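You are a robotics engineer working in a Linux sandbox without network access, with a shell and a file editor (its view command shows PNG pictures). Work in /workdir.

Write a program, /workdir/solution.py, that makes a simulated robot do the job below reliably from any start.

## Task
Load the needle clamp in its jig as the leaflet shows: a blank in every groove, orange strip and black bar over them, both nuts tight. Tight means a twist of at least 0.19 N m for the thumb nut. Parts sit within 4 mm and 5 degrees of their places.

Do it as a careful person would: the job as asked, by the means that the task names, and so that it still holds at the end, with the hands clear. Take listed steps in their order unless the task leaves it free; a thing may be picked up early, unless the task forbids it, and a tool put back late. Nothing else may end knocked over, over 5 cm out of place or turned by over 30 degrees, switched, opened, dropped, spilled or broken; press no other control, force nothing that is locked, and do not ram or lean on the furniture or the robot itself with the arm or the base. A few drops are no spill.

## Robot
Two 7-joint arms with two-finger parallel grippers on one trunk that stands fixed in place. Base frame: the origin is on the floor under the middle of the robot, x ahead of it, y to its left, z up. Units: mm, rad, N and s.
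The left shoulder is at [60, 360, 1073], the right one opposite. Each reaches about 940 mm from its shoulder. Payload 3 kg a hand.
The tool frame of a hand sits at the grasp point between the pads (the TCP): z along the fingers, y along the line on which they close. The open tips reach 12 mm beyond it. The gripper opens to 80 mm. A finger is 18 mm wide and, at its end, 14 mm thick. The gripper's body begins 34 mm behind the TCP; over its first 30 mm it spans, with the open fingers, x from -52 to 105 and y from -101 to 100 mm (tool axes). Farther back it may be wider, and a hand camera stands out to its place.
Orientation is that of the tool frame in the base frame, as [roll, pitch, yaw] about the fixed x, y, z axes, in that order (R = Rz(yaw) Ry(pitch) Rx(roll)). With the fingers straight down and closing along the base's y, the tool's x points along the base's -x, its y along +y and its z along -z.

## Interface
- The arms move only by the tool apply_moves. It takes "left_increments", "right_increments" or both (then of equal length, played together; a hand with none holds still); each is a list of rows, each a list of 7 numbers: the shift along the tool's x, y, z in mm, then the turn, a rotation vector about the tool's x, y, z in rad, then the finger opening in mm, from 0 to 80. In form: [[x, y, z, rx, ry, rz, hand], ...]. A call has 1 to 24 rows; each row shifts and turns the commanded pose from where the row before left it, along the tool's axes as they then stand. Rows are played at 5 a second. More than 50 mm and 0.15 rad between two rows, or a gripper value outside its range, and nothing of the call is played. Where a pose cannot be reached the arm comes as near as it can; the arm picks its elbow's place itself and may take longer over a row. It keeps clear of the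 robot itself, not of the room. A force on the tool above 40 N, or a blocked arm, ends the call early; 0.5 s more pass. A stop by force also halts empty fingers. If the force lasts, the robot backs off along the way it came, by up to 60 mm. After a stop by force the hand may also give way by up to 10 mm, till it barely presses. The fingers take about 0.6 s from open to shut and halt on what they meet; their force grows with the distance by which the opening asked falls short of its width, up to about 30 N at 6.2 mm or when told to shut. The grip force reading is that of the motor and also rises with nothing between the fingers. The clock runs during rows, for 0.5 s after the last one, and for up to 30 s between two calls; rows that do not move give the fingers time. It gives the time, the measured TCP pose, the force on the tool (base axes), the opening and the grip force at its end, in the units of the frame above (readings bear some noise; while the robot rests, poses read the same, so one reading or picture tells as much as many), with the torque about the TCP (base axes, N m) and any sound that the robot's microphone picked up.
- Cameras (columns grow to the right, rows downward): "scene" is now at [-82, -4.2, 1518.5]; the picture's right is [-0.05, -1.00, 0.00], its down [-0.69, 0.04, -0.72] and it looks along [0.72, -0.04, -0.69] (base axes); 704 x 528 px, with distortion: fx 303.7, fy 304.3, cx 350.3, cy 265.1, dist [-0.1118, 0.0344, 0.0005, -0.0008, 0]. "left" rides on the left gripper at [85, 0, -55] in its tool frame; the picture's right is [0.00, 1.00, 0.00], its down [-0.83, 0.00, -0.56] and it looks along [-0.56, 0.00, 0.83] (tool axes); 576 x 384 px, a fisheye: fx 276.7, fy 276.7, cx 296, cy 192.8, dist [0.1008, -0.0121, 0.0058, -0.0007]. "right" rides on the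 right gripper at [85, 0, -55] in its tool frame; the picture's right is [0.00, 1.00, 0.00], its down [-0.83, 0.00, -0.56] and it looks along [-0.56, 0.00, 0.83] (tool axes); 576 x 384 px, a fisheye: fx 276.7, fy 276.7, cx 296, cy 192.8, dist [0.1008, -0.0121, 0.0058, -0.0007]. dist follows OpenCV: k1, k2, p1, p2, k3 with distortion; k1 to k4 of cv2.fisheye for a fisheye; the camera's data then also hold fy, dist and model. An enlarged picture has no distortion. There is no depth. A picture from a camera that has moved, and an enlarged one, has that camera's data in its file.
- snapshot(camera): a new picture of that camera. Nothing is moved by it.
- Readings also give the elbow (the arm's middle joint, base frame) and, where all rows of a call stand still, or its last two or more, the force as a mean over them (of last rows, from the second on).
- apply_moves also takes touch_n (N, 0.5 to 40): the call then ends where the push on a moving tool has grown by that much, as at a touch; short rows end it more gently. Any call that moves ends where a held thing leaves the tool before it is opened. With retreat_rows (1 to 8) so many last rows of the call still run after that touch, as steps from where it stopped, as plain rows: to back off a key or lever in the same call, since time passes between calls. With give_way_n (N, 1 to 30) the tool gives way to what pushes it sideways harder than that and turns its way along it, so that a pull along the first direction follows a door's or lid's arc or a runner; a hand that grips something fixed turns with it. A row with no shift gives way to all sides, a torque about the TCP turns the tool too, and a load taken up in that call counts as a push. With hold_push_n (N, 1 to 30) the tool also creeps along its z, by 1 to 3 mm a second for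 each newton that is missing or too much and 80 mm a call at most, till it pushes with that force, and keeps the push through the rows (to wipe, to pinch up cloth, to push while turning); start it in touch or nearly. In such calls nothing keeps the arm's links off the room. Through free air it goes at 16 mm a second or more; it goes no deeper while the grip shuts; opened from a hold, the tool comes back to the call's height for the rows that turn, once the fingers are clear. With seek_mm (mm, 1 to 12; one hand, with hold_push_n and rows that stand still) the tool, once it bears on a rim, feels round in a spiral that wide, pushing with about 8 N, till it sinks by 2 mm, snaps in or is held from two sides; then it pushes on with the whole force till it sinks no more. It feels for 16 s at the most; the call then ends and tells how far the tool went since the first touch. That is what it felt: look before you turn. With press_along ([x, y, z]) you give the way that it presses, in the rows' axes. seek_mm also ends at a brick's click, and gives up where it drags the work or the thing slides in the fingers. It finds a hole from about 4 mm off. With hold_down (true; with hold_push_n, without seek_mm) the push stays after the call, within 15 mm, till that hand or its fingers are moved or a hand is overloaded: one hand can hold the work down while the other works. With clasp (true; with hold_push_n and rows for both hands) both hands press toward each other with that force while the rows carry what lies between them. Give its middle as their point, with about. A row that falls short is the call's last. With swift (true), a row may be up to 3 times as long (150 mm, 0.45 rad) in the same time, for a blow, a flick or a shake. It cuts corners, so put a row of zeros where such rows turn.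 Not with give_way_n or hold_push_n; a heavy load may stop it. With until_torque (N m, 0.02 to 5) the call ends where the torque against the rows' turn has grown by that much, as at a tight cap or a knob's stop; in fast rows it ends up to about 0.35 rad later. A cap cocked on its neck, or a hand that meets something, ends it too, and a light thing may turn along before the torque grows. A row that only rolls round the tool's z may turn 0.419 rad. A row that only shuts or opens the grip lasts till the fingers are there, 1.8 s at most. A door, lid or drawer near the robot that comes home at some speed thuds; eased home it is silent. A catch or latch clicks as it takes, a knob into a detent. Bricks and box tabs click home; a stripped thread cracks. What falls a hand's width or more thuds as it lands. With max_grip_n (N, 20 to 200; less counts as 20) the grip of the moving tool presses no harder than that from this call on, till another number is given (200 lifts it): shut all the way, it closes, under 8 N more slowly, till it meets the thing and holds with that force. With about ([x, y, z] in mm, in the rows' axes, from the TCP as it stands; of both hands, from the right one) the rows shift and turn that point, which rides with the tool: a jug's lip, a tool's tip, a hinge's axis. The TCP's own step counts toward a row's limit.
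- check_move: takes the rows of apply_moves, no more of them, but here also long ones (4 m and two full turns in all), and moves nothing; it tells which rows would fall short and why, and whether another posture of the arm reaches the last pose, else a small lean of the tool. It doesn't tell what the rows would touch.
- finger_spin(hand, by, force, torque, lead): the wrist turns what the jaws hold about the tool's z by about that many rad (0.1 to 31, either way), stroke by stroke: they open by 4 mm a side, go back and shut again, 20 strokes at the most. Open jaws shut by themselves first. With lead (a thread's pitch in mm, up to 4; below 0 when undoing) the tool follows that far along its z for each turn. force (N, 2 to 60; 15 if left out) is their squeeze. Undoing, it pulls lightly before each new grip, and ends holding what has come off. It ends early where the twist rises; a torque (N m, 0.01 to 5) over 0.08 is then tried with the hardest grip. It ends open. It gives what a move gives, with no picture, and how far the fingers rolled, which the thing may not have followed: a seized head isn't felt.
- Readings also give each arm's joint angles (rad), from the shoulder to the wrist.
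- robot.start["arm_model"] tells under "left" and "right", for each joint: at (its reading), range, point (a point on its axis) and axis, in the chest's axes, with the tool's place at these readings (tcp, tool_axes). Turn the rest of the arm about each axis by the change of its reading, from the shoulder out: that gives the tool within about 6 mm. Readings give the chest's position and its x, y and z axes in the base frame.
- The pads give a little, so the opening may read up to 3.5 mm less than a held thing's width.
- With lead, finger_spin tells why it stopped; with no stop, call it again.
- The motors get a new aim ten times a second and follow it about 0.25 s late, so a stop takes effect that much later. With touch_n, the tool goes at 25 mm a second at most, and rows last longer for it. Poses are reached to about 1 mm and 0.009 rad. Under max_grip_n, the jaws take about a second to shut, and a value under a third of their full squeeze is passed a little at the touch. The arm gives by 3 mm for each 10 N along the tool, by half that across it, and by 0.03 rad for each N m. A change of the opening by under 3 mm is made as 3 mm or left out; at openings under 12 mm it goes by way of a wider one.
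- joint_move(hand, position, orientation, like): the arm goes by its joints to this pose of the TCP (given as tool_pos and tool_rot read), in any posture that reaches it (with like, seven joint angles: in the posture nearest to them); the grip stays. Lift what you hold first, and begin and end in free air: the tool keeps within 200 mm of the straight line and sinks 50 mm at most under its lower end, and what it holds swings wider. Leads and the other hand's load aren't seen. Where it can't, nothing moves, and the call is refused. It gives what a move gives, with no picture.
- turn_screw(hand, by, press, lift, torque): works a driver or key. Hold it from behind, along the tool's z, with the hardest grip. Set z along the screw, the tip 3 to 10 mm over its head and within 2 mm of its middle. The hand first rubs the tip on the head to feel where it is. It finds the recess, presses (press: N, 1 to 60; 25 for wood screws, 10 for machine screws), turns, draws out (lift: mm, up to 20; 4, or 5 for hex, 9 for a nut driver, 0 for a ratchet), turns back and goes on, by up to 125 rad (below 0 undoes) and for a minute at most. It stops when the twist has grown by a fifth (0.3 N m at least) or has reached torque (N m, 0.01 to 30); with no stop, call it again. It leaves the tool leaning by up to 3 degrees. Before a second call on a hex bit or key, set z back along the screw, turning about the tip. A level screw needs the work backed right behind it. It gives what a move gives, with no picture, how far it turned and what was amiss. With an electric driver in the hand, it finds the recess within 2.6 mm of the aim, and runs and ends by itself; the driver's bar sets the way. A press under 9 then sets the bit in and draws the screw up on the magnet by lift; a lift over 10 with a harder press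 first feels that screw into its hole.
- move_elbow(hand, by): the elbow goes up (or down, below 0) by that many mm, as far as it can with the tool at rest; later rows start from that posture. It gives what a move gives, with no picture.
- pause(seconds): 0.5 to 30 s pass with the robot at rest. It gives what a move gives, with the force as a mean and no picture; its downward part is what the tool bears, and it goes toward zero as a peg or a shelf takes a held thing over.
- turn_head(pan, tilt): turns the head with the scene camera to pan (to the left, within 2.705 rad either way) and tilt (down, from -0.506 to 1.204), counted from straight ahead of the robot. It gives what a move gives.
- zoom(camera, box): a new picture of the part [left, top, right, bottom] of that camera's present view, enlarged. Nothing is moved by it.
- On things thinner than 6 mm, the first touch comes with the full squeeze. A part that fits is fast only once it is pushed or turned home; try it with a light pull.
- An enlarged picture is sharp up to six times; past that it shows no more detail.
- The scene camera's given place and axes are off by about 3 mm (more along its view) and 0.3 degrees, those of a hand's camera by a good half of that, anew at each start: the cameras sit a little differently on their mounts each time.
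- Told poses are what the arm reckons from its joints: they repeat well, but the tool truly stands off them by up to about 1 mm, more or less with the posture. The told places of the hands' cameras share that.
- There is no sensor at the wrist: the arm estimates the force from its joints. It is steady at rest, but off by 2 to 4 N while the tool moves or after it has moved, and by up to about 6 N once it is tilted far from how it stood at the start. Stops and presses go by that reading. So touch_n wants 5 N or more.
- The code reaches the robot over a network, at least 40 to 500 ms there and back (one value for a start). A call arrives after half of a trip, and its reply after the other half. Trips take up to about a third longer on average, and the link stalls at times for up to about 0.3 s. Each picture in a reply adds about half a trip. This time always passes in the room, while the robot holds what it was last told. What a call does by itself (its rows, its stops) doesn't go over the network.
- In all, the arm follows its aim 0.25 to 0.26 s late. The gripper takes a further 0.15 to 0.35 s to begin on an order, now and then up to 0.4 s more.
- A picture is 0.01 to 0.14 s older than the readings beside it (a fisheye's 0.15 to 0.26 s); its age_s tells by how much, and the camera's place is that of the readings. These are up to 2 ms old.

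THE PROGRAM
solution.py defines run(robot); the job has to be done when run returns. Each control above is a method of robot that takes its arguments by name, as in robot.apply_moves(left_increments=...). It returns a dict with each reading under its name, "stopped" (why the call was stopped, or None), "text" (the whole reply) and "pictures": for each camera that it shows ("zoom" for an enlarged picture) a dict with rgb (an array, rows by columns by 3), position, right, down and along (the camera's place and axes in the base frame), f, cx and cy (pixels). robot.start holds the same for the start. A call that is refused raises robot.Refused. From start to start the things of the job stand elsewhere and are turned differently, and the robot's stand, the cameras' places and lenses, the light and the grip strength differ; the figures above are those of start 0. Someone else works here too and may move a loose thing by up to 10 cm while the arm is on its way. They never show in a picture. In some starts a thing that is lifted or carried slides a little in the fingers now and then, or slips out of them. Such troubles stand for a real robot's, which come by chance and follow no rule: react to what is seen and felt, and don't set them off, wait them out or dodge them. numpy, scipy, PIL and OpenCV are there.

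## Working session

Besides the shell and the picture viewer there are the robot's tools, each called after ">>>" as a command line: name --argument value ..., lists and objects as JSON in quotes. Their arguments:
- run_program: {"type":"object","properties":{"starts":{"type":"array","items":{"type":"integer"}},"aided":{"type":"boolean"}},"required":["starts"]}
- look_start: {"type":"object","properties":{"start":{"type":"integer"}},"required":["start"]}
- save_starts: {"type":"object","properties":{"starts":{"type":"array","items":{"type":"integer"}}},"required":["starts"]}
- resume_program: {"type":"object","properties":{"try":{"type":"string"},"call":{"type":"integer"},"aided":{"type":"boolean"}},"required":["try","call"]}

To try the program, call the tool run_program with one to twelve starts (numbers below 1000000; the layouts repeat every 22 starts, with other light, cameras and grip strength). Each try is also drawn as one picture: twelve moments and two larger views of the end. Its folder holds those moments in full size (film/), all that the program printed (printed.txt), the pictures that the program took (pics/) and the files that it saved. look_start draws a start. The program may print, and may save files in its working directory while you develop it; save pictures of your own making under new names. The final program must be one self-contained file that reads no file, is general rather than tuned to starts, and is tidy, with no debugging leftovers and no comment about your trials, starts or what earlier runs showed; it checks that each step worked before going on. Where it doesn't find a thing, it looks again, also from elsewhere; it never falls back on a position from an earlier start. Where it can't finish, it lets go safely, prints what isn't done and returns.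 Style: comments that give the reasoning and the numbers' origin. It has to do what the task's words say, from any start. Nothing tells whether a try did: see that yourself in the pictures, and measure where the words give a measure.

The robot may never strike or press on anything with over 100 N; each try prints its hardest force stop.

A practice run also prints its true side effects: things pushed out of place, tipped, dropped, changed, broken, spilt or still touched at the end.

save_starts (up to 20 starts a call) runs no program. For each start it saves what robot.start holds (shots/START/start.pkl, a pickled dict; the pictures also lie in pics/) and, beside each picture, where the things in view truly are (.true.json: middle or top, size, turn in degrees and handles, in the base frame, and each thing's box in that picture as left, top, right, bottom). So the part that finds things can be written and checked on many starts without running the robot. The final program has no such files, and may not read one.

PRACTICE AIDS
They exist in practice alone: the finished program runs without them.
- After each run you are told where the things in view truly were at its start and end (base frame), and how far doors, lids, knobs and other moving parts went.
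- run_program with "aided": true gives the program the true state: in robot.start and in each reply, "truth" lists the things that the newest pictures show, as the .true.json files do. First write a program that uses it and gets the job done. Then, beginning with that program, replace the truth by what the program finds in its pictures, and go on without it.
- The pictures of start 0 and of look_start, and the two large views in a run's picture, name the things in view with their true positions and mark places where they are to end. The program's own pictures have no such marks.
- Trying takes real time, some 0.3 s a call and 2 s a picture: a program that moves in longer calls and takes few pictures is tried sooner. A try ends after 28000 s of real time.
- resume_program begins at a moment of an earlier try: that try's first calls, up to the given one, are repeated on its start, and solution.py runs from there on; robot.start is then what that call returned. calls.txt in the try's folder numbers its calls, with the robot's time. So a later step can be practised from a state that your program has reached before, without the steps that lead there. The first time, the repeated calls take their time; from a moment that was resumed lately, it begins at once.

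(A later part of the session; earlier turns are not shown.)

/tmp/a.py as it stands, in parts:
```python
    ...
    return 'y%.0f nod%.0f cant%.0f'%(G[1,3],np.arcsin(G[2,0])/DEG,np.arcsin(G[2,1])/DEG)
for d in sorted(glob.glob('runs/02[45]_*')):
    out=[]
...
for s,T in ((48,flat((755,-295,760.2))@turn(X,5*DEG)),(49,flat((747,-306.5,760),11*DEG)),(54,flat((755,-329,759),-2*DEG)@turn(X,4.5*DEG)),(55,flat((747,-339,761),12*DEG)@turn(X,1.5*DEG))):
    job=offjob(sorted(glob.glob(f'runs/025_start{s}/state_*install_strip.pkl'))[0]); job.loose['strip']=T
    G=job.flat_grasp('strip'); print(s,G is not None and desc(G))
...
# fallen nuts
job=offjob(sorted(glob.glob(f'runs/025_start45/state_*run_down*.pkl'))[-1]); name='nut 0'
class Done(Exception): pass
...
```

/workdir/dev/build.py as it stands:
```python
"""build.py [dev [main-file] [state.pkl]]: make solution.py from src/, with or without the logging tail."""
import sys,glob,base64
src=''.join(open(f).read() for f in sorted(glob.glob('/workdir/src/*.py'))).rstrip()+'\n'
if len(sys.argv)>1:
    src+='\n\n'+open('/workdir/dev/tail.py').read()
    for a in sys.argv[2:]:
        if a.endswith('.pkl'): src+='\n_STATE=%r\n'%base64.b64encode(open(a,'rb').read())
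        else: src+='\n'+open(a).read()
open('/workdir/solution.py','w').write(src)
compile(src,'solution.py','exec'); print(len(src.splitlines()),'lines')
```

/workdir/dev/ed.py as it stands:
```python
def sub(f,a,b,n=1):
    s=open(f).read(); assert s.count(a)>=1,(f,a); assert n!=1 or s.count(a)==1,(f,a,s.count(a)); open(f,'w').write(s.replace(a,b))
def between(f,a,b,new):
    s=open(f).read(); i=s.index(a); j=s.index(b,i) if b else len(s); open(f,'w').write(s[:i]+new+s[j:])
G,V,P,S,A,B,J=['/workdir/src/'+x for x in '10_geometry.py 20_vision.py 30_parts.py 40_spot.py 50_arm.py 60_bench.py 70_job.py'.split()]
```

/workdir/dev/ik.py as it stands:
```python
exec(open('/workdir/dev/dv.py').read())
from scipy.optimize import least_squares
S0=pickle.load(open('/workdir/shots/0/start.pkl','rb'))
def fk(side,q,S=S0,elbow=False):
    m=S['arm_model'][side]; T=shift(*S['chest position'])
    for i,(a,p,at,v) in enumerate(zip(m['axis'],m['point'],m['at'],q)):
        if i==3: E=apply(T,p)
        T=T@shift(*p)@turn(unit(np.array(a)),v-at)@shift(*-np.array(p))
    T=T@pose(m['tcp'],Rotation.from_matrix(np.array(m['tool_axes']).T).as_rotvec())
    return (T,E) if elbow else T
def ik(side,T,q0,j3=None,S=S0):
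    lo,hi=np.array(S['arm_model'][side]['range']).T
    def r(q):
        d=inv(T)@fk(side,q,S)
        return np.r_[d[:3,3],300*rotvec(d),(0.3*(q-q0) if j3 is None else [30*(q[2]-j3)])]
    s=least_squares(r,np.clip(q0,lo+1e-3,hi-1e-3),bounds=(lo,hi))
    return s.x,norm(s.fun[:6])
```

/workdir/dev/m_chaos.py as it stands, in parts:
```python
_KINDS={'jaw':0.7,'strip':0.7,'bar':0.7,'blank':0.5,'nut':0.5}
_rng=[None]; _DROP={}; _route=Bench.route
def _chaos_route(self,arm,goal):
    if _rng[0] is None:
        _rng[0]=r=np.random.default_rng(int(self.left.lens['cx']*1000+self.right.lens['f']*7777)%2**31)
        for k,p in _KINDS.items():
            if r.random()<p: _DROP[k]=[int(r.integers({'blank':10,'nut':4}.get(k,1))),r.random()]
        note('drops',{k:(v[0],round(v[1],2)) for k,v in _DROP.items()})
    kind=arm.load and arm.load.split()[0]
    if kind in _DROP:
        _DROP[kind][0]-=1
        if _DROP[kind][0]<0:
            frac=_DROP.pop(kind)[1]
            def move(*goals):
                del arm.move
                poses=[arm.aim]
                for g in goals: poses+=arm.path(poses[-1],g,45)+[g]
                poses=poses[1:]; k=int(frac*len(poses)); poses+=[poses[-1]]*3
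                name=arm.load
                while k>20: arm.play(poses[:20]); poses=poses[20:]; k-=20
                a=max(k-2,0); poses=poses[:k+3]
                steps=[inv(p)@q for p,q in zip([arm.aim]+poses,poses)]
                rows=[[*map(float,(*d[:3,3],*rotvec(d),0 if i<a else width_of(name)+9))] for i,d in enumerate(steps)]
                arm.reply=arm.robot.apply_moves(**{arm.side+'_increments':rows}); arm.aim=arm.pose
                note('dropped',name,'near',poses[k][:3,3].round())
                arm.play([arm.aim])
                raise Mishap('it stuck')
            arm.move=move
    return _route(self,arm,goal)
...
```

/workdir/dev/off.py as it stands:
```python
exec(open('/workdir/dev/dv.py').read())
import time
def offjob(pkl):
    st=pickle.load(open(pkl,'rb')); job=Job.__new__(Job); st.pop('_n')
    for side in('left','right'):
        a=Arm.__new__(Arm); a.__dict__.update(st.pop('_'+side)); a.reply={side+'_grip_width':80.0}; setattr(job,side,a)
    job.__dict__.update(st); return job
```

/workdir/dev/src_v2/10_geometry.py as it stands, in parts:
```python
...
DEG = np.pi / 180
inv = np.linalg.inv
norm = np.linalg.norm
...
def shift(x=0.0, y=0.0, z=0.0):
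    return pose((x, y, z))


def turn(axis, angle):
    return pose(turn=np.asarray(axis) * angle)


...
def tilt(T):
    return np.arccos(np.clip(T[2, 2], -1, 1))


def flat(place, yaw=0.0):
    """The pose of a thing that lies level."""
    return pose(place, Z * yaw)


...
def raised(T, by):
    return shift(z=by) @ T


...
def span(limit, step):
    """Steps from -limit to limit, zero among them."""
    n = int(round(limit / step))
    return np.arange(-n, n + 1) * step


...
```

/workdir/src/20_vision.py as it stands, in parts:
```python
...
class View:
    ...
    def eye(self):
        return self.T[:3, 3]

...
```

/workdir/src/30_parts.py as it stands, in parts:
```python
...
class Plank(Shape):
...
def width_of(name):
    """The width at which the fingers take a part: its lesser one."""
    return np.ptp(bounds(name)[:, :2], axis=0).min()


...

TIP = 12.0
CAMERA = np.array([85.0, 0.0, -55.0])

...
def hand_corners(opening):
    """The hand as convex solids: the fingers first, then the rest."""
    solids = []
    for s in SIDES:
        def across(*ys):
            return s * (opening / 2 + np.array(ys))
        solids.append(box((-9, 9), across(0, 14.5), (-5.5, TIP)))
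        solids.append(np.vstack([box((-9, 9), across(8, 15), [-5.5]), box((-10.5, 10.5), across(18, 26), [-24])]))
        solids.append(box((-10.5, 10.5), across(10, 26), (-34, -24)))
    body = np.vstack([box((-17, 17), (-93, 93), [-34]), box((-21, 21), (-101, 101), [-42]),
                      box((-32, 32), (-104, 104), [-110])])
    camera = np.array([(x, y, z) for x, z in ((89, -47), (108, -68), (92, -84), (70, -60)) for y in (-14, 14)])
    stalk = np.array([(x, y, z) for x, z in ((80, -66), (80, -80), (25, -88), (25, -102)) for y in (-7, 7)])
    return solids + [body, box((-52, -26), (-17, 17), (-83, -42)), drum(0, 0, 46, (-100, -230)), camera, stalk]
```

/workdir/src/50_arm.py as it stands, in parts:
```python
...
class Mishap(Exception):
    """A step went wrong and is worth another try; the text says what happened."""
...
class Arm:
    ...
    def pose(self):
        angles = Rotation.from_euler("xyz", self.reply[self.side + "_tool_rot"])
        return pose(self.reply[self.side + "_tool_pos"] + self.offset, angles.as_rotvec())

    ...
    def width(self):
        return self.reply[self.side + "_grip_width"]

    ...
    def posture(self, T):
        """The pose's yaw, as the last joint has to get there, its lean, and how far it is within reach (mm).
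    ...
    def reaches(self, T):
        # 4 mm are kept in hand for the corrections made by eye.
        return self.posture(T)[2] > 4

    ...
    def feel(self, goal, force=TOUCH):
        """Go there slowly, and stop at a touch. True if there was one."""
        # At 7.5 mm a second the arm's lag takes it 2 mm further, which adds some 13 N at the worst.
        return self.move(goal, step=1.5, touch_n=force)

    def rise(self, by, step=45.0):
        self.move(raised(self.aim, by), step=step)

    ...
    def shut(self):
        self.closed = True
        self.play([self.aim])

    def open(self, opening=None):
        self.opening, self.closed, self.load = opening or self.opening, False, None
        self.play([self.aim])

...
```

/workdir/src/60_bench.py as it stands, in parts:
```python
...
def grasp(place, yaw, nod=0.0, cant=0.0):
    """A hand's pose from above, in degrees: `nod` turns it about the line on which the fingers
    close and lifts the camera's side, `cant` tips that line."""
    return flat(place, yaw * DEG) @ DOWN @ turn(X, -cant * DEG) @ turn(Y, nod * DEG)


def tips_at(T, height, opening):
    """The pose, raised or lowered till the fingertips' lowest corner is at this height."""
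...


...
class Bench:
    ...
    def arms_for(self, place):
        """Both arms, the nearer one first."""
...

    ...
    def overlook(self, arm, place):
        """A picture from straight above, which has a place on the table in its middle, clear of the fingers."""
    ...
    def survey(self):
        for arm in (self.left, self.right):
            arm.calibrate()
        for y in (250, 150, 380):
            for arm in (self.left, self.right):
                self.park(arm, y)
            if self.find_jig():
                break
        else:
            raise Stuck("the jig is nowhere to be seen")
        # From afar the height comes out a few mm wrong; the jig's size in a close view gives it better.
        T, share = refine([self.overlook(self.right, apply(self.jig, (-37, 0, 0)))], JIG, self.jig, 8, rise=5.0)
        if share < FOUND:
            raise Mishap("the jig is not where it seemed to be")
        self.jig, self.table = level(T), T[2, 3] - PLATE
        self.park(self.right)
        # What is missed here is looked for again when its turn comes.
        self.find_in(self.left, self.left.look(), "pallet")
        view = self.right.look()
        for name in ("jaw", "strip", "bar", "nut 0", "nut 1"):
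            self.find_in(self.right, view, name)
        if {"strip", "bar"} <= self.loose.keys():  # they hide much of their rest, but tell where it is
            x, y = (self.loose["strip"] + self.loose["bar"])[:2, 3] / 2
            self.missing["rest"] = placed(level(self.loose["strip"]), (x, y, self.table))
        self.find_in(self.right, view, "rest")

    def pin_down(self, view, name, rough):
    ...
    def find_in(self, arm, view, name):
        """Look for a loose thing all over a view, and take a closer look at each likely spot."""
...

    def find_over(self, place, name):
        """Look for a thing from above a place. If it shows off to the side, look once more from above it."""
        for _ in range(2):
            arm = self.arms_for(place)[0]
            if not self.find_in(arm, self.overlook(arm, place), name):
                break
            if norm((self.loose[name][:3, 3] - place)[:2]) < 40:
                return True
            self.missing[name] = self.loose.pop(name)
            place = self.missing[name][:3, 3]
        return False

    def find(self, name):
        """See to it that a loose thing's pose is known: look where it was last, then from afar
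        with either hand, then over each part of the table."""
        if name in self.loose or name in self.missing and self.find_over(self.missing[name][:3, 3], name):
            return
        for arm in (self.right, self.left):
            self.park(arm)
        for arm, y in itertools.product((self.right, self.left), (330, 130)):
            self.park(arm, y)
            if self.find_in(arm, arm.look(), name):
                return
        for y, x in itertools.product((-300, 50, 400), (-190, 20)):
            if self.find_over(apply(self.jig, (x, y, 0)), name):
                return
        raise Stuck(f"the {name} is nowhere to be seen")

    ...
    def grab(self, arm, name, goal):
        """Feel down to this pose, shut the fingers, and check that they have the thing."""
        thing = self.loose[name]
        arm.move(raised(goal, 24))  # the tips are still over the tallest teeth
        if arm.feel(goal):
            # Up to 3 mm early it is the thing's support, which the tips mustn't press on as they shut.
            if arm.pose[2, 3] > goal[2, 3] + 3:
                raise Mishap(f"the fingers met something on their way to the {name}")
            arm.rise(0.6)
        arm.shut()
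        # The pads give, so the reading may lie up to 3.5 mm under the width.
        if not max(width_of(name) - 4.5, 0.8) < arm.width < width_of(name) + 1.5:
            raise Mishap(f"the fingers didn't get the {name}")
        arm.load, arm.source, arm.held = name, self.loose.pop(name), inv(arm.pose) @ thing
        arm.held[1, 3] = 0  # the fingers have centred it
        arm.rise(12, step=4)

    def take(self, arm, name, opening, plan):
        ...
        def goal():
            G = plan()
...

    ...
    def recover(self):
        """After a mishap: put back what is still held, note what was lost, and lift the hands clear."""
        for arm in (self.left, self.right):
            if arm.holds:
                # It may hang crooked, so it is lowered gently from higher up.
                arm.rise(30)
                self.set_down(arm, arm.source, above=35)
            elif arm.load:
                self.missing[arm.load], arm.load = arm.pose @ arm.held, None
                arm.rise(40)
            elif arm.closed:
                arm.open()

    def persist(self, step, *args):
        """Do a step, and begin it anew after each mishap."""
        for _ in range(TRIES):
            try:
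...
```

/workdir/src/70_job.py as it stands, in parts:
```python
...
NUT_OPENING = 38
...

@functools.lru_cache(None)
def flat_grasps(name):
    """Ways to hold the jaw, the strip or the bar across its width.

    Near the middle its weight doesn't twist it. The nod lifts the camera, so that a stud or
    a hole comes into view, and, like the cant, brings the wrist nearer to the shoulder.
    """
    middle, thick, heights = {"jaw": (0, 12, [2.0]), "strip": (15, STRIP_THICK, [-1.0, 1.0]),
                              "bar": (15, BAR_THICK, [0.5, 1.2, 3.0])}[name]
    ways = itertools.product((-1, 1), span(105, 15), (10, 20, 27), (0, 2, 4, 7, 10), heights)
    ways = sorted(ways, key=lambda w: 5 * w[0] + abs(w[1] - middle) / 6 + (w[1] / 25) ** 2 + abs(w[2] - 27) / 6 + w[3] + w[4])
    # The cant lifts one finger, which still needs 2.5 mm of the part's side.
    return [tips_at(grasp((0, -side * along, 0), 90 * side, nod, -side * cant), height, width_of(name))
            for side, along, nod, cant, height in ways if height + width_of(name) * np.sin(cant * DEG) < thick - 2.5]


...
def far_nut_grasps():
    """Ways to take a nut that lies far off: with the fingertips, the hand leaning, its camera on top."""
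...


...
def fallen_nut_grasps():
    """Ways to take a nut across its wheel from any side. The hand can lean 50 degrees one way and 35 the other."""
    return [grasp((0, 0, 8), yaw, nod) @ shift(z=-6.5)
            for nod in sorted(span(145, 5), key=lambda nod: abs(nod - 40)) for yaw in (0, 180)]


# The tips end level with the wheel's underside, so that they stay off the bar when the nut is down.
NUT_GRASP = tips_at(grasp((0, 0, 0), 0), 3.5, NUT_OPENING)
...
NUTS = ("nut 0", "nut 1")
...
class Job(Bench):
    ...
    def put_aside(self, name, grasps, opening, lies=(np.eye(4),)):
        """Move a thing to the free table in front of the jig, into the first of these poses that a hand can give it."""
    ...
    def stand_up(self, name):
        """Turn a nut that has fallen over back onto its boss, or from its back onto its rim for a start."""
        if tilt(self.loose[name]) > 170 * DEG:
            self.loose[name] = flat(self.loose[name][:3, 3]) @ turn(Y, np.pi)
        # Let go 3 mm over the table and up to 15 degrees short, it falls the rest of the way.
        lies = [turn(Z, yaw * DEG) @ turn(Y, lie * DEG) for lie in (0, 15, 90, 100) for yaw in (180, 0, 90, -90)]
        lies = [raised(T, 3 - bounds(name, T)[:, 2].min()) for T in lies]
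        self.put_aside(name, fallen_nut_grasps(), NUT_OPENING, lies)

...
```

```bash
cd /workdir && cat > /tmp/e1.py <<'EOF'
exec(open('dev/ed.py').read())
between(J,'''    # The cant lifts one finger''','''@functools.lru_cache(None)
def blank_grasps''','''    # The cant lifts one finger, which still needs 3 mm of the part's side.
    ways = [w for w in ways if w[4] + (width_of(name) + FINGER) * np.sin(w[3] * DEG) <= thick - 3]
    return [tips_at(grasp((0, -side * along, 0), 90 * side, nod, -side * cant), height, width_of(name))
            for side, along, nod, cant, height in ways]


''')
sub(P,'TIP = 12.0\n','TIP, FINGER = 12.0, 14.5  # how far a finger reaches beyond the TCP, and how thick it is\n')
sub(P,'across(0, 14.5)','across(0, FINGER)')
between(J,'''    return [grasp((0, 0, 8), yaw, nod)''','''# The tips end level''','''    ways = itertools.product((8, 6), ((0, 6.5), (4, 8), (-4, 8)), (0, 20, -20), span(145, 5), (0, 180))
    return [grasp((0, 0, height), yaw + roll, nod) @ shift(x=-x, z=-z) for height, (x, z), roll, nod, yaw in ways]


''')
sub(A,'''        # 4 mm are kept in hand for the corrections made by eye.
        return self.posture(T)[2] > 4''','''        # 4 mm are kept in hand for the corrections made by eye. A hand that leans further lies on the table.
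        return T[2, 2] < -np.cos(55 * DEG) and self.posture(T)[2] > 4''')
sub(J,'''        if tilt(self.loose[name]) > 170 * DEG:
''','''        other = NUTS[1 - NUTS.index(name)]
        if other in self.loose and norm((self.loose[other] - self.loose[name])[:3, 3]) < 55:
            self.put_aside(other, far_nut_grasps(), NUT_OPENING)  # it is where a finger has to go
        if tilt(self.loose[name]) > 170 * DEG:
''')
sub(B,'''        self.find_in(self.right, view, "rest")
''','''        if self.find_in(self.right, view, "rest"):
            for name in ("strip", "bar"):  # and it tells how high they lie
                self.find_in(self.right, view, name)
''')
between(B,'''    def find_over(self''','''    def find(self''','''    def find_over(self, place, name):
        """Look for a thing from above a place. If it shows off to the side, look once more from above it."""
        for _ in range(2):
            arm = self.arms_for(place)[0]
            view = self.overlook(arm, place)
            if not self.find_in(arm, view, name):
                break
            if norm((self.loose[name][:3, 3] - place)[:2]) < 40:
                # Whatever has moved it may have moved its neighbours, too.
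                for other, T in list(self.loose.items()):
                    if other != name and norm(T[:3, 3] - place) < 130:
                        self.missing[other] = T
                        self.find_in(arm, view, other)
                        self.missing.pop(other, None)
                return True
            self.missing[name] = self.loose.pop(name)
            place = self.missing[name][:3, 3]
        return False

''')
between(B,'''        thing = self.loose[name]
        arm.move(raised(goal, 24))''','''        arm.held[1, 3] = 0''','''        arm.move(raised(goal, 24))  # the tips are still over the tallest teeth
        self.missing[name] = self.loose.pop(name)  # if this fails, it has to be looked at anew
        if arm.feel(goal):
            # Up to 3 mm early it is the thing's support, which the tips mustn't press on as they shut.
            if arm.pose[2, 3] > goal[2, 3] + 3:
                raise Mishap(f"the fingers met something on their way to the {name}")
            arm.rise(0.6)
        arm.shut()
        # The pads give, so the reading may lie up to 3.5 mm under the width.
        if not max(width_of(name) - 4.5, 0.8) < arm.width < width_of(name) + 1.5:
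            raise Mishap(f"the fingers didn't get the {name}")
        arm.load, arm.source = name, self.missing.pop(name)
        arm.held = inv(arm.pose) @ arm.source
''')
sub(B,'''            elif arm.closed:
                arm.open()
''','''            elif arm.closed:
                # Shut on a thing that they don't count as held, they let go of it. Empty, they get clear first.
                if arm.width < 0.8:
                    arm.rise(30)
                arm.open()
''')
sub('dev/m_chaos.py',"int(self.left.lens['cx']*1000+self.right.lens['f']*7777)%2**31","int(self.left.lens['rgb'].sum())")
EOF
python /tmp/e1.py; grep -n '"blank"' src/70_job.py; cat >> /tmp/a.py <<'EOF'
EOF
sed -i "s/^for d in sorted(glob.glob('runs\/02\[45\]_\*')):/for d in sorted(glob.glob('runs\/025_*49')):/; s/job.loose\['strip'\]=T/job.loose['strip']=T; job.loose['bar']=placed(level(job.loose['bar']),(*job.loose['bar'][:2,3],job.table+20))/; s/name='nut 0'/name='nut 0'; del job.loose['nut 1']/" /tmp/a.py; time python /tmp/a.py
```

```text
261:            self.loose["blank"] = self.loose["pallet"] @ self.stock.pop(name)
262:        was = self.missing["blank"] = self.loose.pop("blank")
266:        self.loose["blank"] = unrolled(T)
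267:        self.grab(arm, "blank", plan("blank"))
280:        self.register(self.among(view, {"blank": view.hand @ arm.held}))
288:        self.missing["blank"] = self.groove(k)
296:        del self.missing["blank"]
300:        if "blank" in self.missing and "blank" not in self.loose:
304:                self.find_over(self.missing["blank"][:3, 3], "blank")
305:            self.missing.pop("blank", None)
308:        name = "blank" if "blank" in self.loose or not self.stock else list(self.stock)[-1]
025_start49 ['jaw y-30 nod27 cant2', 'strip y15 nod27 cant0']
48 False
   aside [636.75 -50.31 738.45] y75 nod27 cant2
49 False
   aside [638.05 -49.87 739.55] y105 nod27 cant0
54 y15 nod27 cant0
   aside [638.29 -48.67 739.31] y15 nod27 cant0
55 False
   aside [636.81 -48.57 738.53] y75 nod27 cant2
(651, -87) 0 90   right tilt to 90  yaw0 lean[20.  0.] err0.0 yaw180 lean[-20.   0.] err0.0
(651, -87) 90 90   right tilt to 15  yaw90 lean[ -0. -35.] err0.0 yaw-0 lean[40. -0.] err0.0
(651, -87) 180 90   right tilt to 15  yaw180 lean[40. -0.] err0.0 yaw-0 lean[35. -0.] err0.0
(651, -87) -90 90   right tilt to 15  yaw90 lean[-0. 35.] err0.0 yaw180 lean[40. -0.] err0.0
(651, -87) 45 90   right tilt to 90  yaw45 lean[14. 14.] err0.0 yaw180 lean[-20.   0.] err0.0
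(651, -87) 0 180   right tilt to 0 NONE
(651, -87) 30 35   right tilt to 0  yaw30 lean[-13.  -7.] err0.0 yaw180 lean[-20.   0.] err0.0
(600, -200) 0 90   right tilt to 15  yaw0 lean[-40.   0.] err0.0 yaw-0 lean[35. -0.] err0.0
(600, -200) 90 90   right tilt to 15  yaw90 lean[ -0. -40.] err0.0 yaw-0 lean[35. -0.] err0.0
(600, -200) 180 90   right tilt to 15  yaw180 lean[40. -0.] err0.0 yaw-0 lean[35. -0.] err0.0
(600, -200) -90 90   right tilt to 15  yaw-90 lean[-0. 40.] err0.0 yaw-0 lean[35. -0.] err0.0
(600, -200) 45 90   right tilt to 15  yaw45 lean[-28. -28.] err0.0 yaw-0 lean[35. -0.] err0.0
(600, -200) 0 180   right tilt to 0 NONE
(600, -200) 30 35   right tilt to 0  yaw30 lean[-13.  -7.] err0.0 yaw180 lean[-20.   0.] err0.0
(900, -300) 0 90   right tilt to 90  yaw0 lean[20.  0.] err0.0 yaw180 lean[-20.   0.] err0.0
(900, -300) 90 90   right tilt to 0 NONE
(900, -300) 180 90   right tilt to 15  yaw180 lean[40. -0.] err0.0 yaw-0 lean[35. -0.] err0.0
(900, -300) -90 90   right tilt to 0 NONE
(900, -300) 45 90   right tilt to 90  yaw45 lean[21. 21.] err0.0 yaw-0 lean[30. -0.] err0.0
(900, -300) 0 180   right tilt to 0 NONE
(900, -300) 30 35   right tilt to 0  yaw195 lean[19. -7.] err0.0 yaw160 lean[ 47. -17.] err0.0
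real	1m2.412s
user	1m2.437s
sys	0m0.128s
```

```bash
cd /workdir && sed -i 's/itertools.product((8, 6), ((0, 6.5), (4, 8), (-4, 8)), (0, 20, -20), span/itertools.product((8, 5), ((0, 6.5), (5, 8), (-5, 8)), (0, 15, -15, 27, -27), span/' src/70_job.py && sed -i 's/for yaw,lie in ((0,90).*/for yaw,lie in ((90,90),(-90,90),(0,180),(0,160)):/' /tmp/a.py && time python /tmp/a.py | tail -12
```

```text
(651, -87) 90 90   right tilt to 15  yaw90 lean[ -0. -35.] err0.0 yaw-0 lean[40. -0.] err0.0
(651, -87) -90 90   right tilt to 15  yaw90 lean[-0. 35.] err0.0 yaw180 lean[40. -0.] err0.0
(651, -87) 0 180   right tilt to 0 NONE
(651, -87) 0 160   right tilt to 90  yaw180 lean[-20.  -0.] err0.0 yaw180 lean[50. -0.] err0.0
(600, -200) 90 90   right tilt to 15  yaw90 lean[ -0. -40.] err0.0 yaw-0 lean[35. -0.] err0.0
(600, -200) -90 90   right tilt to 15  yaw-90 lean[-0. 40.] err0.0 yaw-0 lean[35. -0.] err0.0
(600, -200) 0 180   right tilt to 100  yaw0 lean[-45.   0.] err0.0 yaw-0 lean[35. -0.] err0.0
(600, -200) 0 160   right tilt to 90  yaw-0 lean[-50.   0.] err0.0 yaw180 lean[-20.   0.] err0.0
(900, -300) 90 90   right tilt to 0 NONE
(900, -300) -90 90   right tilt to 0 NONE
(900, -300) 0 180   right tilt to 0 NONE
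(900, -300) 0 160   right tilt to 0 NONE
real	0m56.626s
user	0m56.659s
sys	0m0.140s
```

```bash
cd /workdir && python - <<'EOF'
exec(open('dev/ed.py').read())
sub(J,'''flat(self.loose[name][:3, 3]) @ turn(Y, np.pi)''','''flat(self.loose[name][:3, 3]) @ turn(X, np.pi)''')
sub('dev/m_chaos.py',"{'jaw':0.7,'strip':0.7,'bar':0.7,'blank':0.5,'nut':0.5}","{'jaw':0.7,'strip':0.6,'bar':0.6,'blank':0.6,'nut':0.9}")
EOF
sed -i 's/for yaw,lie in ((90,90).*/for yaw,lie in ((0,180),):/' /tmp/a.py && python /tmp/a.py | tail -3; python dev/build.py dev dev/m_chaos.py
```

```text
(651, -87) 0 180   right tilt to 100  yaw0 lean[35. -0.] err0.0 yaw180 lean[45. -0.] err0.0
(600, -200) 0 180   right tilt to 100  yaw0 lean[35. -0.] err0.0 yaw180 lean[45. -0.] err0.0
(900, -300) 0 180   right tilt to 100  yaw180 lean[45. -0.] err0.0 yaw-0 lean[35. -0.] err0.0
1933 lines
```

>>> run_program --starts '[47,48,49,51,52,53,54,55]' --aided true

```text
start 47: the program ran to its end; ended at 1062 s after 376 calls; force stops 0; side effects: none; picture: runs/026_start47/film.png
truly, at the start (base frame, mm): grooved clamp jaw middle [599.0, -357.0, 761.0], turned -82.0 degrees; needle blank middle [632.0, 301.0, 762.0], turned -58.0 degrees; needle blank middle [643.0, 286.0, 762.0], turned -58.0 degrees; needle blank middle [653.0, 271.0, 762.0], turned -58.0 degrees; needle blank middle [661.0, 255.0, 762.0], turned -58.0 degrees; needle blank middle [672.0, 240.0, 762.0], turned -58.0 degrees; needle blank middle [682.0, 226.0, 762.0], turned -58.0 degrees; needle blank middle [690.0, 209.0, 762.0], turned -58.0 degrees; needle blank middle [700.0, 195.0, 762.0], turned -58.0 degrees; needle blank middle [711.0, 180.0, 762.0], turned -58.0 degrees; needle blank middle [719.0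, 164.0, 762.0], turned -58.0 degrees; pressure strip middle [723.0, -358.0, 763.0], turned -92.0 degrees; clamp bar middle [783.0, -360.0, 765.0], turned -92.0 degrees; thumb nut middle [845.0, -298.0, 746.0], turned -90.0 degrees; thumb nut middle [892.0, -275.0, 746.0], turned -82.0 degrees; blank pallet middle [676.0, 233.0, 752.0], turned -58.0 degrees
truly, at the end (base frame, mm): grooved clamp jaw middle [816.0, -50.0, 771.0], turned -90.0 degrees; needle blank middle [777.0, -131.0, 763.0], turned -90.0 degrees; needle blank middle [775.0, -113.0, 763.0], turned -90.0 degrees; needle blank middle [775.0, -95.0, 763.0], turned -90.0 degrees; needle blank middle [777.0, -77.0, 763.0], turned -90.0 degrees; needle blank middle [776.0, -59.0, 763.0], turned -90.0 degrees; needle blank middle [776.0, -41.0, 763.0], turned -90.0 degrees; needle blank middle [776.0, -23.0, 763.0], turned -90.0 degrees; needle blank middle [778.0, -5.0, 763.0], turned -90.0 degrees; needle blank middle [778.0, 13.0, 763.0], turned -90.0 degrees; needle blank middle [776.0, 31.0, 763.0], turned -90.0 degrees; pressure strip middle [808.0, -50.0, 768.0], turned -90.0 degrees; clamp bar middle [808.0, -51.0, 776.0], turned -90.0 degrees; thumb nut middle [845.0, -298.0, 746.0], turned -90.0 degrees; thumb nut middle [656.0, -112.0, 746.0], turned -99.0 degrees; blank pallet middle [676.0, 233.0, 752.0], turned -58.0 degrees
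#0 drops {'strip': (0, 1.0), 'bar': (0, 0.89), 'nut': (0, 0.71)}
#192 dropped strip near [809. -36. 813.]
#193 Mishap: the strip slipped out of the right hand.
#211 Mishap: there is no room to take the strip.
#224 dropped bar near [809. -35. 815.]
#225 Mishap: the bar slipped out of the right hand.
#240 Mishap: there is no room to take the bar.
#257 Mishap: there is no room to take the bar.
#273 Mishap: there is no room to take the bar.
#288 Mishap: there is no room to take the bar.
#336 dropped nut 0 near [634. -50. 819.]
#337 Mishap: the nut 0 slipped out of the right hand.
#350 Mishap: there is no room to take the nut 0.
#356 Mishap: there is no room to take the nut 0.
#362 Mishap: there is no room to take the nut 0.
#368 Mishap: there is no room to take the nut 0.
#374 Mishap: there is no room to take the nut 0.
#374 Stopped: there is no room to take the nut 0.
#376 Not done: nut 0 is not in place; nut 1 is not in place; nut 0 is not tight; nut 1 is not tight.

start 48: the program ran to its end; ended at 610 s after 275 calls; force stops 0; side effects: none; picture: runs/026_start48/film.png
truly, at the start (base frame, mm): grooved clamp jaw middle [632.0, -376.0, 761.0], turned -102.0 degrees; needle blank middle [753.0, 361.0, 762.0], turned -98.0 degrees; needle blank middle [751.0, 343.0, 762.0], turned -98.0 degrees; needle blank middle [750.0, 325.0, 762.0], turned -98.0 degrees; needle blank middle [745.0, 307.0, 762.0], turned -98.0 degrees; needle blank middle [743.0, 289.0, 762.0], turned -98.0 degrees; needle blank middle [742.0, 271.0, 762.0], turned -98.0 degrees; needle blank middle [737.0, 254.0, 762.0], turned -98.0 degrees; needle blank middle [736.0, 236.0, 762.0], turned -98.0 degrees; needle blank middle [734.0, 218.0, 762.0], turned -98.0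 degrees; needle blank middle [730.0, 200.0, 762.0], turned -98.0 degrees; pressure strip middle [737.0, -356.0, 763.0], turned -86.0 degrees; clamp bar middle [797.0, -352.0, 765.0], turned -86.0 degrees; thumb nut middle [929.0, -276.0, 746.0], turned -104.0 degrees; thumb nut middle [879.0, -311.0, 746.0], turned -79.0 degrees; blank pallet middle [742.0, 280.0, 752.0], turned -98.0 degrees
truly, at the end (base frame, mm): grooved clamp jaw middle [816.0, -50.0, 771.0], turned -90.0 degrees; needle blank middle [778.0, -131.0, 764.0], turned -90.0 degrees; needle blank middle [801.0, -74.0, 767.0], turned 112.0 degrees; needle blank middle [778.0, -113.0, 764.0], turned -90.0 degrees; needle blank middle [777.0, -95.0, 764.0], turned -90.0 degrees; needle blank middle [791.0, -77.0, 764.0], turned -86.0 degrees; needle blank middle [776.0, -59.0, 764.0], turned -90.0 degrees; needle blank middle [776.0, -41.0, 764.0], turned -90.0 degrees; needle blank middle [776.0, -23.0, 764.0], turned -90.0 degrees; needle blank middle [777.0, -5.0, 764.0], turned -90.0 degrees; needle blank middle [777.0, 13.0, 764.0], turned -90.0 degrees; pressure strip middle [737.0, -356.0, 763.0], turned -86.0 degrees; clamp bar middle [797.0, -352.0, 765.0], turned -86.0 degrees; thumb nut middle [929.0, -276.0, 746.0], turned -104.0 degrees; thumb nut middle [879.0, -311.0, 746.0], turned -79.0 degrees; blank pallet middle [742.0, 279.0, 752.0], turned -98.0 degrees
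#0 drops {'jaw': (0, 0.1), 'strip': (0, 0.35), 'blank': (1, 0.37), 'nut': (3, 0.63)}
#40 dropped jaw near [ 632. -377.  820.]
#41 Mishap: the jaw slipped out of the right hand.
#91 dropped blank near [757. 181. 824.]
#92 Mishap: the blank slipped out of the left hand.
#137 Mishap: the fingers met something on their way to the blank.
#230 Mishap: the next blank is not where it should be.
#247 Mishap: the next blank is not where it should be.
#275 Mishap: there is no room to take the next blank.
#275 Mishap: there is no room to take the next blank.
#275 Mishap: there is no room to take the next blank.
#275 Mishap: there is no room to take the next blank.
#275 Stopped: there is no room to take the next blank.
#275 Not done: blank in groove 9 is not in place; strip is not in place; bar is not in place; nut 0 is not in place; nut 1 is not in place; nut 0 is not tight; nut 1 is not tight.

start 49: the program ran to its end; ended at 762 s after 372 calls; force stops 0; side effects: none; picture: runs/026_start49/film.png
truly, at the start (base frame, mm): grooved clamp jaw middle [643.0, -288.0, 761.0], turned -91.0 degrees; needle blank middle [639.0, 316.0, 762.0], turned -58.0 degrees; needle blank middle [649.0, 301.0, 762.0], turned -58.0 degrees; needle blank middle [660.0, 287.0, 762.0], turned -58.0 degrees; needle blank middle [668.0, 270.0, 762.0], turned -58.0 degrees; needle blank middle [678.0, 255.0, 762.0], turned -58.0 degrees; needle blank middle [689.0, 241.0, 762.0], turned -58.0 degrees; needle blank middle [696.0, 224.0, 762.0], turned -58.0 degrees; needle blank middle [707.0, 210.0, 762.0], turned -58.0 degrees; needle blank middle [717.0, 195.0, 762.0], turned -58.0 degrees; needle blank middle [725.0, 179.0, 762.0], turned -58.0 degrees; pressure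 strip middle [735.0, -354.0, 763.0], turned -77.0 degrees; clamp bar middle [794.0, -341.0, 765.0], turned -77.0 degrees; thumb nut middle [904.0, -280.0, 746.0], turned -64.0 degrees; thumb nut middle [925.0, -372.0, 746.0], turned -78.0 degrees; blank pallet middle [683.0, 248.0, 752.0], turned -58.0 degrees
truly, at the end (base frame, mm): grooved clamp jaw middle [816.0, -50.0, 771.0], turned -90.0 degrees; needle blank middle [776.0, -131.0, 764.0], turned -90.0 degrees; needle blank middle [777.0, -113.0, 764.0], turned -90.0 degrees; needle blank middle [777.0, -95.0, 764.0], turned 90.0 degrees; needle blank middle [776.0, -77.0, 764.0], turned -90.0 degrees; needle blank middle [757.0, -63.0, 768.0], turned -93.0 degrees; needle blank middle [776.0, -41.0, 764.0], turned -90.0 degrees; needle blank middle [777.0, -24.0, 764.0], turned -90.0 degrees; needle blank middle [777.0, -5.0, 764.0], turned -90.0 degrees; needle blank middle [776.0, 13.0, 764.0], turned -90.0 degrees; needle blank middle [775.0, 31.0, 764.0], turned -90.0 degrees; pressure strip middle [735.0, -354.0, 763.0], turned -77.0 degrees; clamp bar middle [794.0, -341.0, 765.0], turned -77.0 degrees; thumb nut middle [904.0, -280.0, 746.0], turned -64.0 degrees; thumb nut middle [925.0, -372.0, 746.0], turned -78.0 degrees; blank pallet middle [683.0, 247.0, 752.0], turned -58.0 degrees
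#0 drops {'jaw': (0, 0.86), 'bar': (0, 0.43), 'blank': (4, 0.64), 'nut': (2, 0.13)}
#33 dropped jaw near [818. -79. 781.]
#34 Mishap: it stuck.
#118 dropped blank near [761. -17. 822.]
#119 Mishap: the blank slipped out of the left hand.
#150 Mishap: the fingers met something on their way to the blank.
#250 Mishap: a groove is without its blank.
#257 Mishap: the next blank is not where it should be.
#282 Mishap: the next blank is not where it should be.
#308 Mishap: the next blank is not where it should be.
#333 Mishap: the next blank is not where it should be.
#352 Mishap: the next blank is not where it should be.
#371 Mishap: the next blank is not where it should be.
#371 Stopped: the next blank is not where it should be.
#372 Not done: blank in groove 4 is not in place; strip is not in place; bar is not in place; nut 0 is not in place; nut 1 is not in place; nut 0 is not tight; nut 1 is not tight.

start 51: the program ran to its end; ended at 862 s after 332 calls; force stops 0; side effects: none; picture: runs/026_start51/film.png
truly, at the start (base frame, mm): grooved clamp jaw middle [649.0, -374.0, 761.0], turned -89.0 degrees; needle blank middle [667.0, 305.0, 762.0], turned -67.0 degrees; needle blank middle [675.0, 289.0, 762.0], turned -67.0 degrees; needle blank middle [683.0, 273.0, 762.0], turned -67.0 degrees; needle blank middle [688.0, 255.0, 762.0], turned -67.0 degrees; needle blank middle [696.0, 239.0, 762.0], turned -67.0 degrees; needle blank middle [704.0, 223.0, 762.0], turned -67.0 degrees; needle blank middle [709.0, 206.0, 762.0], turned -67.0 degrees; needle blank middle [717.0, 189.0, 762.0], turned -67.0 degrees; needle blank middle [725.0, 173.0, 762.0], turned -67.0 degrees; needle blank middle [730.0, 156.0, 762.0], turned -67.0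 degrees; pressure strip middle [749.0, -347.0, 763.0], turned -96.0 degrees; clamp bar middle [809.0, -353.0, 765.0], turned -96.0 degrees; thumb nut middle [922.0, -210.0, 746.0], turned -94.0 degrees; thumb nut middle [916.0, -329.0, 746.0], turned -91.0 degrees; blank pallet middle [700.0, 231.0, 752.0], turned -67.0 degrees
truly, at the end (base frame, mm): grooved clamp jaw middle [816.0, -50.0, 771.0], turned -90.0 degrees; needle blank middle [777.0, -131.0, 763.0], turned 90.0 degrees; needle blank middle [776.0, -113.0, 763.0], turned -90.0 degrees; needle blank middle [777.0, -95.0, 763.0], turned -90.0 degrees; needle blank middle [777.0, -77.0, 763.0], turned -90.0 degrees; needle blank middle [777.0, -60.0, 763.0], turned -90.0 degrees; needle blank middle [777.0, -41.0, 763.0], turned 90.0 degrees; needle blank middle [777.0, -23.0, 763.0], turned -90.0 degrees; needle blank middle [777.0, -6.0, 763.0], turned 90.0 degrees; needle blank middle [777.0, 12.0, 763.0], turned -90.0 degrees; needle blank middle [777.0, 31.0, 763.0], turned -90.0 degrees; pressure strip middle [807.0, -51.0, 768.0], turned -90.0 degrees; clamp bar middle [808.0, -50.0, 776.0], turned -90.0 degrees; thumb nut middle [637.0, -114.0, 746.0], turned -96.0 degrees; thumb nut middle [635.0, -58.0, 746.0], turned -83.0 degrees; blank pallet middle [701.0, 229.0, 752.0], turned -67.0 degrees
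#0 drops {'jaw': (0, 0.92), 'bar': (0, 0.51), 'blank': (0, 0.4), 'nut': (2, 0.04)}
#42 dropped jaw near [816. -49. 782.]
#43 Mishap: the right hand didn't get where it was sent (it fell short).
#44 right stopped in row 2 (right hand): the held thing left the tool; the commanded pose is now the measured one
#44 Mishap: the jaw slipped out of the right hand.
#58 dropped blank near [705. 134. 823.]
#59 Mishap: the blank slipped out of the left hand.
#244 dropped bar near [ 807. -120.  818.]
#245 Mishap: the bar slipped out of the right hand.
#305 dropped nut 0 near [638. -48. 791.]
#306 Mishap: the nut 0 slipped out of the right hand.
#313 Mishap: there is no room to take the nut 0.
#317 Mishap: there is no room to take the nut 0.
#321 Mishap: there is no room to take the nut 0.
#325 Mishap: there is no room to take the nut 0.
#329 Mishap: there is no room to take the nut 0.
#329 Stopped: there is no room to take the nut 0.
#332 Not done: nut 0 is not in place; nut 1 is not in place; nut 0 is not tight; nut 1 is not tight.

start 52: the program ran to its end; ended at 657 s after 333 calls; force stops 0; side effects: none; picture: runs/026_start52/film.png
truly, at the start (base frame, mm): grooved clamp jaw middle [635.0, -288.0, 761.0], turned -76.0 degrees; needle blank middle [678.0, 317.0, 762.0], turned -94.0 degrees; needle blank middle [677.0, 299.0, 762.0], turned -94.0 degrees; needle blank middle [677.0, 281.0, 762.0], turned -94.0 degrees; needle blank middle [674.0, 263.0, 762.0], turned -94.0 degrees; needle blank middle [674.0, 245.0, 762.0], turned -94.0 degrees; needle blank middle [674.0, 227.0, 762.0], turned -94.0 degrees; needle blank middle [671.0, 209.0, 762.0], turned -94.0 degrees; needle blank middle [670.0, 191.0, 762.0], turned -94.0 degrees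; needle blank middle [670.0, 173.0, 762.0], turned -94.0 degrees; needle blank middle [667.0, 155.0, 762.0], turned -94.0 degrees; pressure strip middle [739.0, -352.0, 763.0], turned -89.0 degrees; clamp bar middle [799.0, -351.0, 765.0], turned -89.0 degrees; thumb nut middle [865.0, -262.0, 746.0], turned -75.0 degrees; thumb nut middle [880.0, -356.0, 746.0], turned -97.0 degrees; blank pallet middle [673.0, 236.0, 752.0], turned -94.0 degrees
truly, at the end (base frame, mm): grooved clamp jaw middle [816.0, -50.0, 771.0], turned -90.0 degrees; needle blank middle [775.0, -131.0, 764.0], turned -90.0 degrees; needle blank middle [777.0, -113.0, 764.0], turned -90.0 degrees; needle blank middle [778.0, -95.0, 764.0], turned -90.0 degrees; needle blank middle [777.0, -77.0, 764.0], turned -90.0 degrees; needle blank middle [776.0, -59.0, 764.0], turned -90.0 degrees; needle blank middle [775.0, -41.0, 764.0], turned -90.0 degrees; needle blank middle [777.0, -23.0, 764.0], turned -90.0 degrees; needle blank middle [776.0, -5.0, 764.0], turned -90.0 degrees; needle blank middle [777.0, 13.0, 764.0], turned -90.0 degrees; needle blank middle [759.0, 40.0, 761.0], turned 54.0 degrees; pressure strip middle [739.0, -352.0, 763.0], turned -89.0 degrees; clamp bar middle [799.0, -351.0, 765.0], turned -89.0 degrees; thumb nut middle [865.0, -262.0, 746.0], turned -75.0 degrees; thumb nut middle [880.0, -356.0, 746.0], turned -97.0 degrees; blank pallet middle [673.0, 236.0, 752.0], turned -94.0 degrees
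#0 drops {'blank': (9, 0.68), 'nut': (1, 0.81)}
#172 dropped blank near [780.  32. 823.]
#173 Mishap: the blank slipped out of the left hand.
#197 Mishap: the next blank is not where it should be.
#229 Mishap: the fingers didn't get the blank.
#265 Mishap: the fingers didn't get the blank.
#300 Mishap: the fingers didn't get the blank.
#332 Mishap: the next blank is not where it should be.
#332 Stopped: the next blank is not where it should be.
#333 Not done: blank in groove 9 is not in place; strip is not in place; bar is not in place; nut 0 is not in place; nut 1 is not in place; nut 0 is not tight; nut 1 is not tight.

start 53: the program ran to its end; ended at 772 s after 337 calls; force stops 0; side effects: none; picture: runs/026_start53/film.png
truly, at the start (base frame, mm): grooved clamp jaw middle [648.0, -401.0, 761.0], turned -91.0 degrees; needle blank middle [702.0, 313.0, 762.0], turned -98.0 degrees; needle blank middle [701.0, 295.0, 762.0], turned -98.0 degrees; needle blank middle [699.0, 277.0, 762.0], turned -98.0 degrees; needle blank middle [695.0, 259.0, 762.0], turned -98.0 degrees; needle blank middle [694.0, 241.0, 762.0], turned -98.0 degrees; needle blank middle [692.0, 223.0, 762.0], turned -98.0 degrees; needle blank middle [688.0, 206.0, 762.0], turned -98.0 degrees; needle blank middle [687.0, 188.0, 762.0], turned -98.0 degrees; needle blank middle [685.0, 170.0, 762.0], turned -98.0 degrees; needle blank middle [681.0, 152.0, 762.0], turned -98.0 degrees; pressure strip middle [744.0, -357.0, 763.0], turned -91.0 degrees; clamp bar middle [804.0, -358.0, 765.0], turned -91.0 degrees; thumb nut middle [884.0, -275.0, 746.0], turned -62.0 degrees; thumb nut middle [943.0, -336.0, 746.0], turned -98.0 degrees; blank pallet middle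 [693.0, 232.0, 752.0], turned -98.0 degrees
truly, at the end (base frame, mm): grooved clamp jaw middle [816.0, -50.0, 771.0], turned -90.0 degrees; needle blank middle [776.0, -131.0, 763.0], turned -90.0 degrees; needle blank middle [776.0, -113.0, 763.0], turned -90.0 degrees; needle blank middle [776.0, -95.0, 763.0], turned -90.0 degrees; needle blank middle [775.0, -77.0, 763.0], turned -90.0 degrees; needle blank middle [776.0, -59.0, 763.0], turned -90.0 degrees; needle blank middle [775.0, -41.0, 763.0], turned -90.0 degrees; needle blank middle [775.0, -23.0, 763.0], turned -90.0 degrees; needle blank middle [776.0, -5.0, 763.0], turned -90.0 degrees; needle blank middle [775.0, 13.0, 763.0], turned -90.0 degrees; needle blank middle [776.0, 31.0, 763.0], turned -90.0 degrees; pressure strip middle [807.0, -51.0, 768.0], turned -90.0 degrees; clamp bar middle [807.0, -50.0, 776.0], turned -90.0 degrees; thumb nut middle [569.0, -66.0, 746.0], turned -100.0 degrees; thumb nut middle [637.0, -116.0, 746.0], turned -98.0 degrees; blank pallet middle [692.0, 232.0, 752.0], turned -98.0 degrees
#0 drops {'jaw': (0, 0.66), 'strip': (0, 0.39), 'nut': (2, 0.57)}
#36 dropped jaw near [ 779. -128.  819.]
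#37 Mishap: the jaw slipped out of the right hand.
#213 dropped strip near [ 769. -210.  817.]
#214 Mishap: the strip slipped out of the right hand.
#306 dropped nut 0 near [ 740. -117.  822.]
#307 Mishap: the nut 0 slipped out of the right hand.
#314 Mishap: the nut 0 is not where it was.
#319 Mishap: the nut 0 is not where it was.
#324 Mishap: the nut 0 is not where it was.
#329 Mishap: the nut 0 is not where it was.
#334 Mishap: the nut 0 is not where it was.
#334 Stopped: the nut 0 is not where it was.
#337 Not done: nut 0 is not in place; nut 1 is not in place; nut 0 is not tight; nut 1 is not tight.

start 54: the program ran to its end; ended at 913 s after 385 calls; force stops 0; side effects: none; picture: runs/026_start54/film.png
truly, at the start (base frame, mm): grooved clamp jaw middle [635.0, -396.0, 761.0], turned -106.0 degrees; needle blank middle [811.0, 368.0, 762.0], turned -112.0 degrees; needle blank middle [805.0, 351.0, 762.0], turned -112.0 degrees; needle blank middle [799.0, 334.0, 762.0], turned -112.0 degrees; needle blank middle [790.0, 318.0, 762.0], turned -112.0 degrees; needle blank middle [784.0, 301.0, 762.0], turned -112.0 degrees; needle blank middle [778.0, 284.0, 762.0], turned -112.0 degrees; needle blank middle [770.0, 268.0, 762.0], turned -112.0 degrees; needle blank middle [764.0, 251.0, 762.0], turned -112.0 degrees; needle blank middle [758.0, 234.0, 762.0], turned -112.0 degrees; needle blank middle [749.0, 218.0, 762.0], turned -112.0 degrees; pressure strip middle [742.0, -381.0, 763.0], turned -90.0 degrees; clamp bar middle [802.0, -381.0, 765.0], turned -90.0 degrees; thumb nut middle [870.0, -276.0, 746.0], turned -95.0 degrees; thumb nut middle [881.0, -348.0, 746.0], turned -75.0 degrees; blank pallet middle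 [781.0, 293.0, 752.0], turned -112.0 degrees
truly, at the end (base frame, mm): grooved clamp jaw middle [816.0, -50.0, 771.0], turned -90.0 degrees; needle blank middle [776.0, -131.0, 763.0], turned 90.0 degrees; needle blank middle [777.0, -113.0, 763.0], turned -90.0 degrees; needle blank middle [777.0, -95.0, 763.0], turned -90.0 degrees; needle blank middle [776.0, -77.0, 763.0], turned -90.0 degrees; needle blank middle [775.0, -59.0, 763.0], turned -90.0 degrees; needle blank middle [776.0, -41.0, 763.0], turned -91.0 degrees; needle blank middle [777.0, -23.0, 763.0], turned -91.0 degrees; needle blank middle [775.0, -5.0, 763.0], turned -90.0 degrees; needle blank middle [777.0, 13.0, 763.0], turned 90.0 degrees; needle blank middle [776.0, 31.0, 763.0], turned -90.0 degrees; pressure strip middle [807.0, -50.0, 768.0], turned -90.0 degrees; clamp bar middle [807.0, -51.0, 776.0], turned -90.0 degrees; thumb nut middle [637.0, -50.0, 746.0], turned -95.0 degrees; thumb nut middle [881.0, -348.0, 746.0], turned -75.0 degrees; strip rest middle [772.0, -381.0, 750.0], turned -90.0 degrees
#0 drops {'jaw': (0, 0.77), 'strip': (0, 0.13), 'bar': (0, 0.46)}
#40 dropped jaw near [817. -49. 819.]
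#41 Mishap: the jaw slipped out of the right hand.
#225 Mishap: the strip is not where it was.
#254 dropped strip near [ 750. -343.  818.]
#255 Mishap: the strip slipped out of the right hand.
#303 dropped bar near [ 805. -201.  818.]
#304 Mishap: the bar slipped out of the right hand.
#336 Mishap: the nut 0 is not where it was.
#355 Mishap: there is no room to take the nut 1.
#361 Mishap: there is no room to take the nut 1.
#368 Mishap: there is no room to take the nut 1.
#375 Mishap: there is no room to take the nut 1.
#379 Mishap: there is no room to take the nut 1.
#383 Mishap: there is no room to take the nut 1.
#383 Stopped: there is no room to take the nut 1.
#385 Not done: nut 0 is not in place; nut 1 is not in place; nut 0 is not tight; nut 1 is not tight.

start 55: the program ran to its end; ended at 1066 s after 374 calls; force stops 0; side effects: none; picture: runs/026_start55/film.png
truly, at the start (base frame, mm): grooved clamp jaw middle [616.0, -376.0, 761.0], turned -85.0 degrees; needle blank middle [767.0, 324.0, 762.0], turned -98.0 degrees; needle blank middle [765.0, 306.0, 762.0], turned -98.0 degrees; needle blank middle [764.0, 288.0, 762.0], turned -98.0 degrees; needle blank middle [760.0, 270.0, 762.0], turned -98.0 degrees; needle blank middle [758.0, 252.0, 762.0], turned -98.0 degrees; needle blank middle [757.0, 234.0, 762.0], turned -98.0 degrees; needle blank middle [752.0, 217.0, 762.0], turned -98.0 degrees; needle blank middle [751.0, 199.0, 762.0], turned -98.0 degrees; needle blank middle [750.0, 181.0, 762.0], turned -98.0 degrees; needle blank middle [745.0, 163.0, 762.0], turned -98.0 degrees; pressure strip middle [733.0, -400.0, 763.0], turned -75.0 degrees; clamp bar middle [791.0, -384.0, 765.0], turned -75.0 degrees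; thumb nut middle [902.0, -191.0, 746.0], turned -116.0 degrees; thumb nut middle [876.0, -321.0, 746.0], turned -79.0 degrees; blank pallet middle [757.0, 243.0, 752.0], turned -98.0 degrees
truly, at the end (base frame, mm): grooved clamp jaw middle [816.0, -50.0, 771.0], turned -90.0 degrees; needle blank middle [776.0, -131.0, 764.0], turned -90.0 degrees; needle blank middle [777.0, -113.0, 764.0], turned -90.0 degrees; needle blank middle [776.0, -95.0, 764.0], turned -90.0 degrees; needle blank middle [776.0, -77.0, 764.0], turned -90.0 degrees; needle blank middle [775.0, -59.0, 764.0], turned -90.0 degrees; needle blank middle [776.0, -41.0, 764.0], turned 90.0 degrees; needle blank middle [776.0, -23.0, 764.0], turned -90.0 degrees; needle blank middle [775.0, -5.0, 764.0], turned 90.0 degrees; needle blank middle [776.0, 13.0, 764.0], turned -90.0 degrees; needle blank middle [776.0, 31.0, 764.0], turned -90.0 degrees; pressure strip middle [807.0, -50.0, 768.0], turned -90.0 degrees; clamp bar middle [807.0, -49.0, 776.0], turned -90.0 degrees; thumb nut middle [762.0, 8.0, 770.0], turned -120.0 degrees; thumb nut middle [807.0, -160.0, 787.0], turned -95.0 degrees; strip rest middle [762.0, -392.0, 750.0], turned -75.0 degrees
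#0 drops {'jaw': (0, 0.22), 'strip': (0, 0.03), 'bar': (0, 0.4), 'nut': (3, 0.86)}
#34 dropped jaw near [ 637. -340.  819.]
#35 Mishap: the jaw slipped out of the right hand.
#214 dropped strip near [ 727. -385.  817.]
#215 Mishap: the strip slipped out of the right hand.
#260 dropped bar near [ 796. -203.  819.]
#261 Mishap: the bar slipped out of the right hand.
#349 dropped nut 1 near [809.  60. 824.]
#350 Mishap: the nut 1 slipped out of the left hand.
#360 Mishap: there is no room to take the nut 1.
#363 Mishap: there is no room to take the nut 1.
#366 Mishap: there is no room to take the nut 1.
#369 Mishap: there is no room to take the nut 1.
#372 Mishap: there is no room to take the nut 1.
#372 Stopped: there is no room to take the nut 1.
#374 Not done: nut 1 is not in place; nut 0 is not tight; nut 1 is not tight.
```

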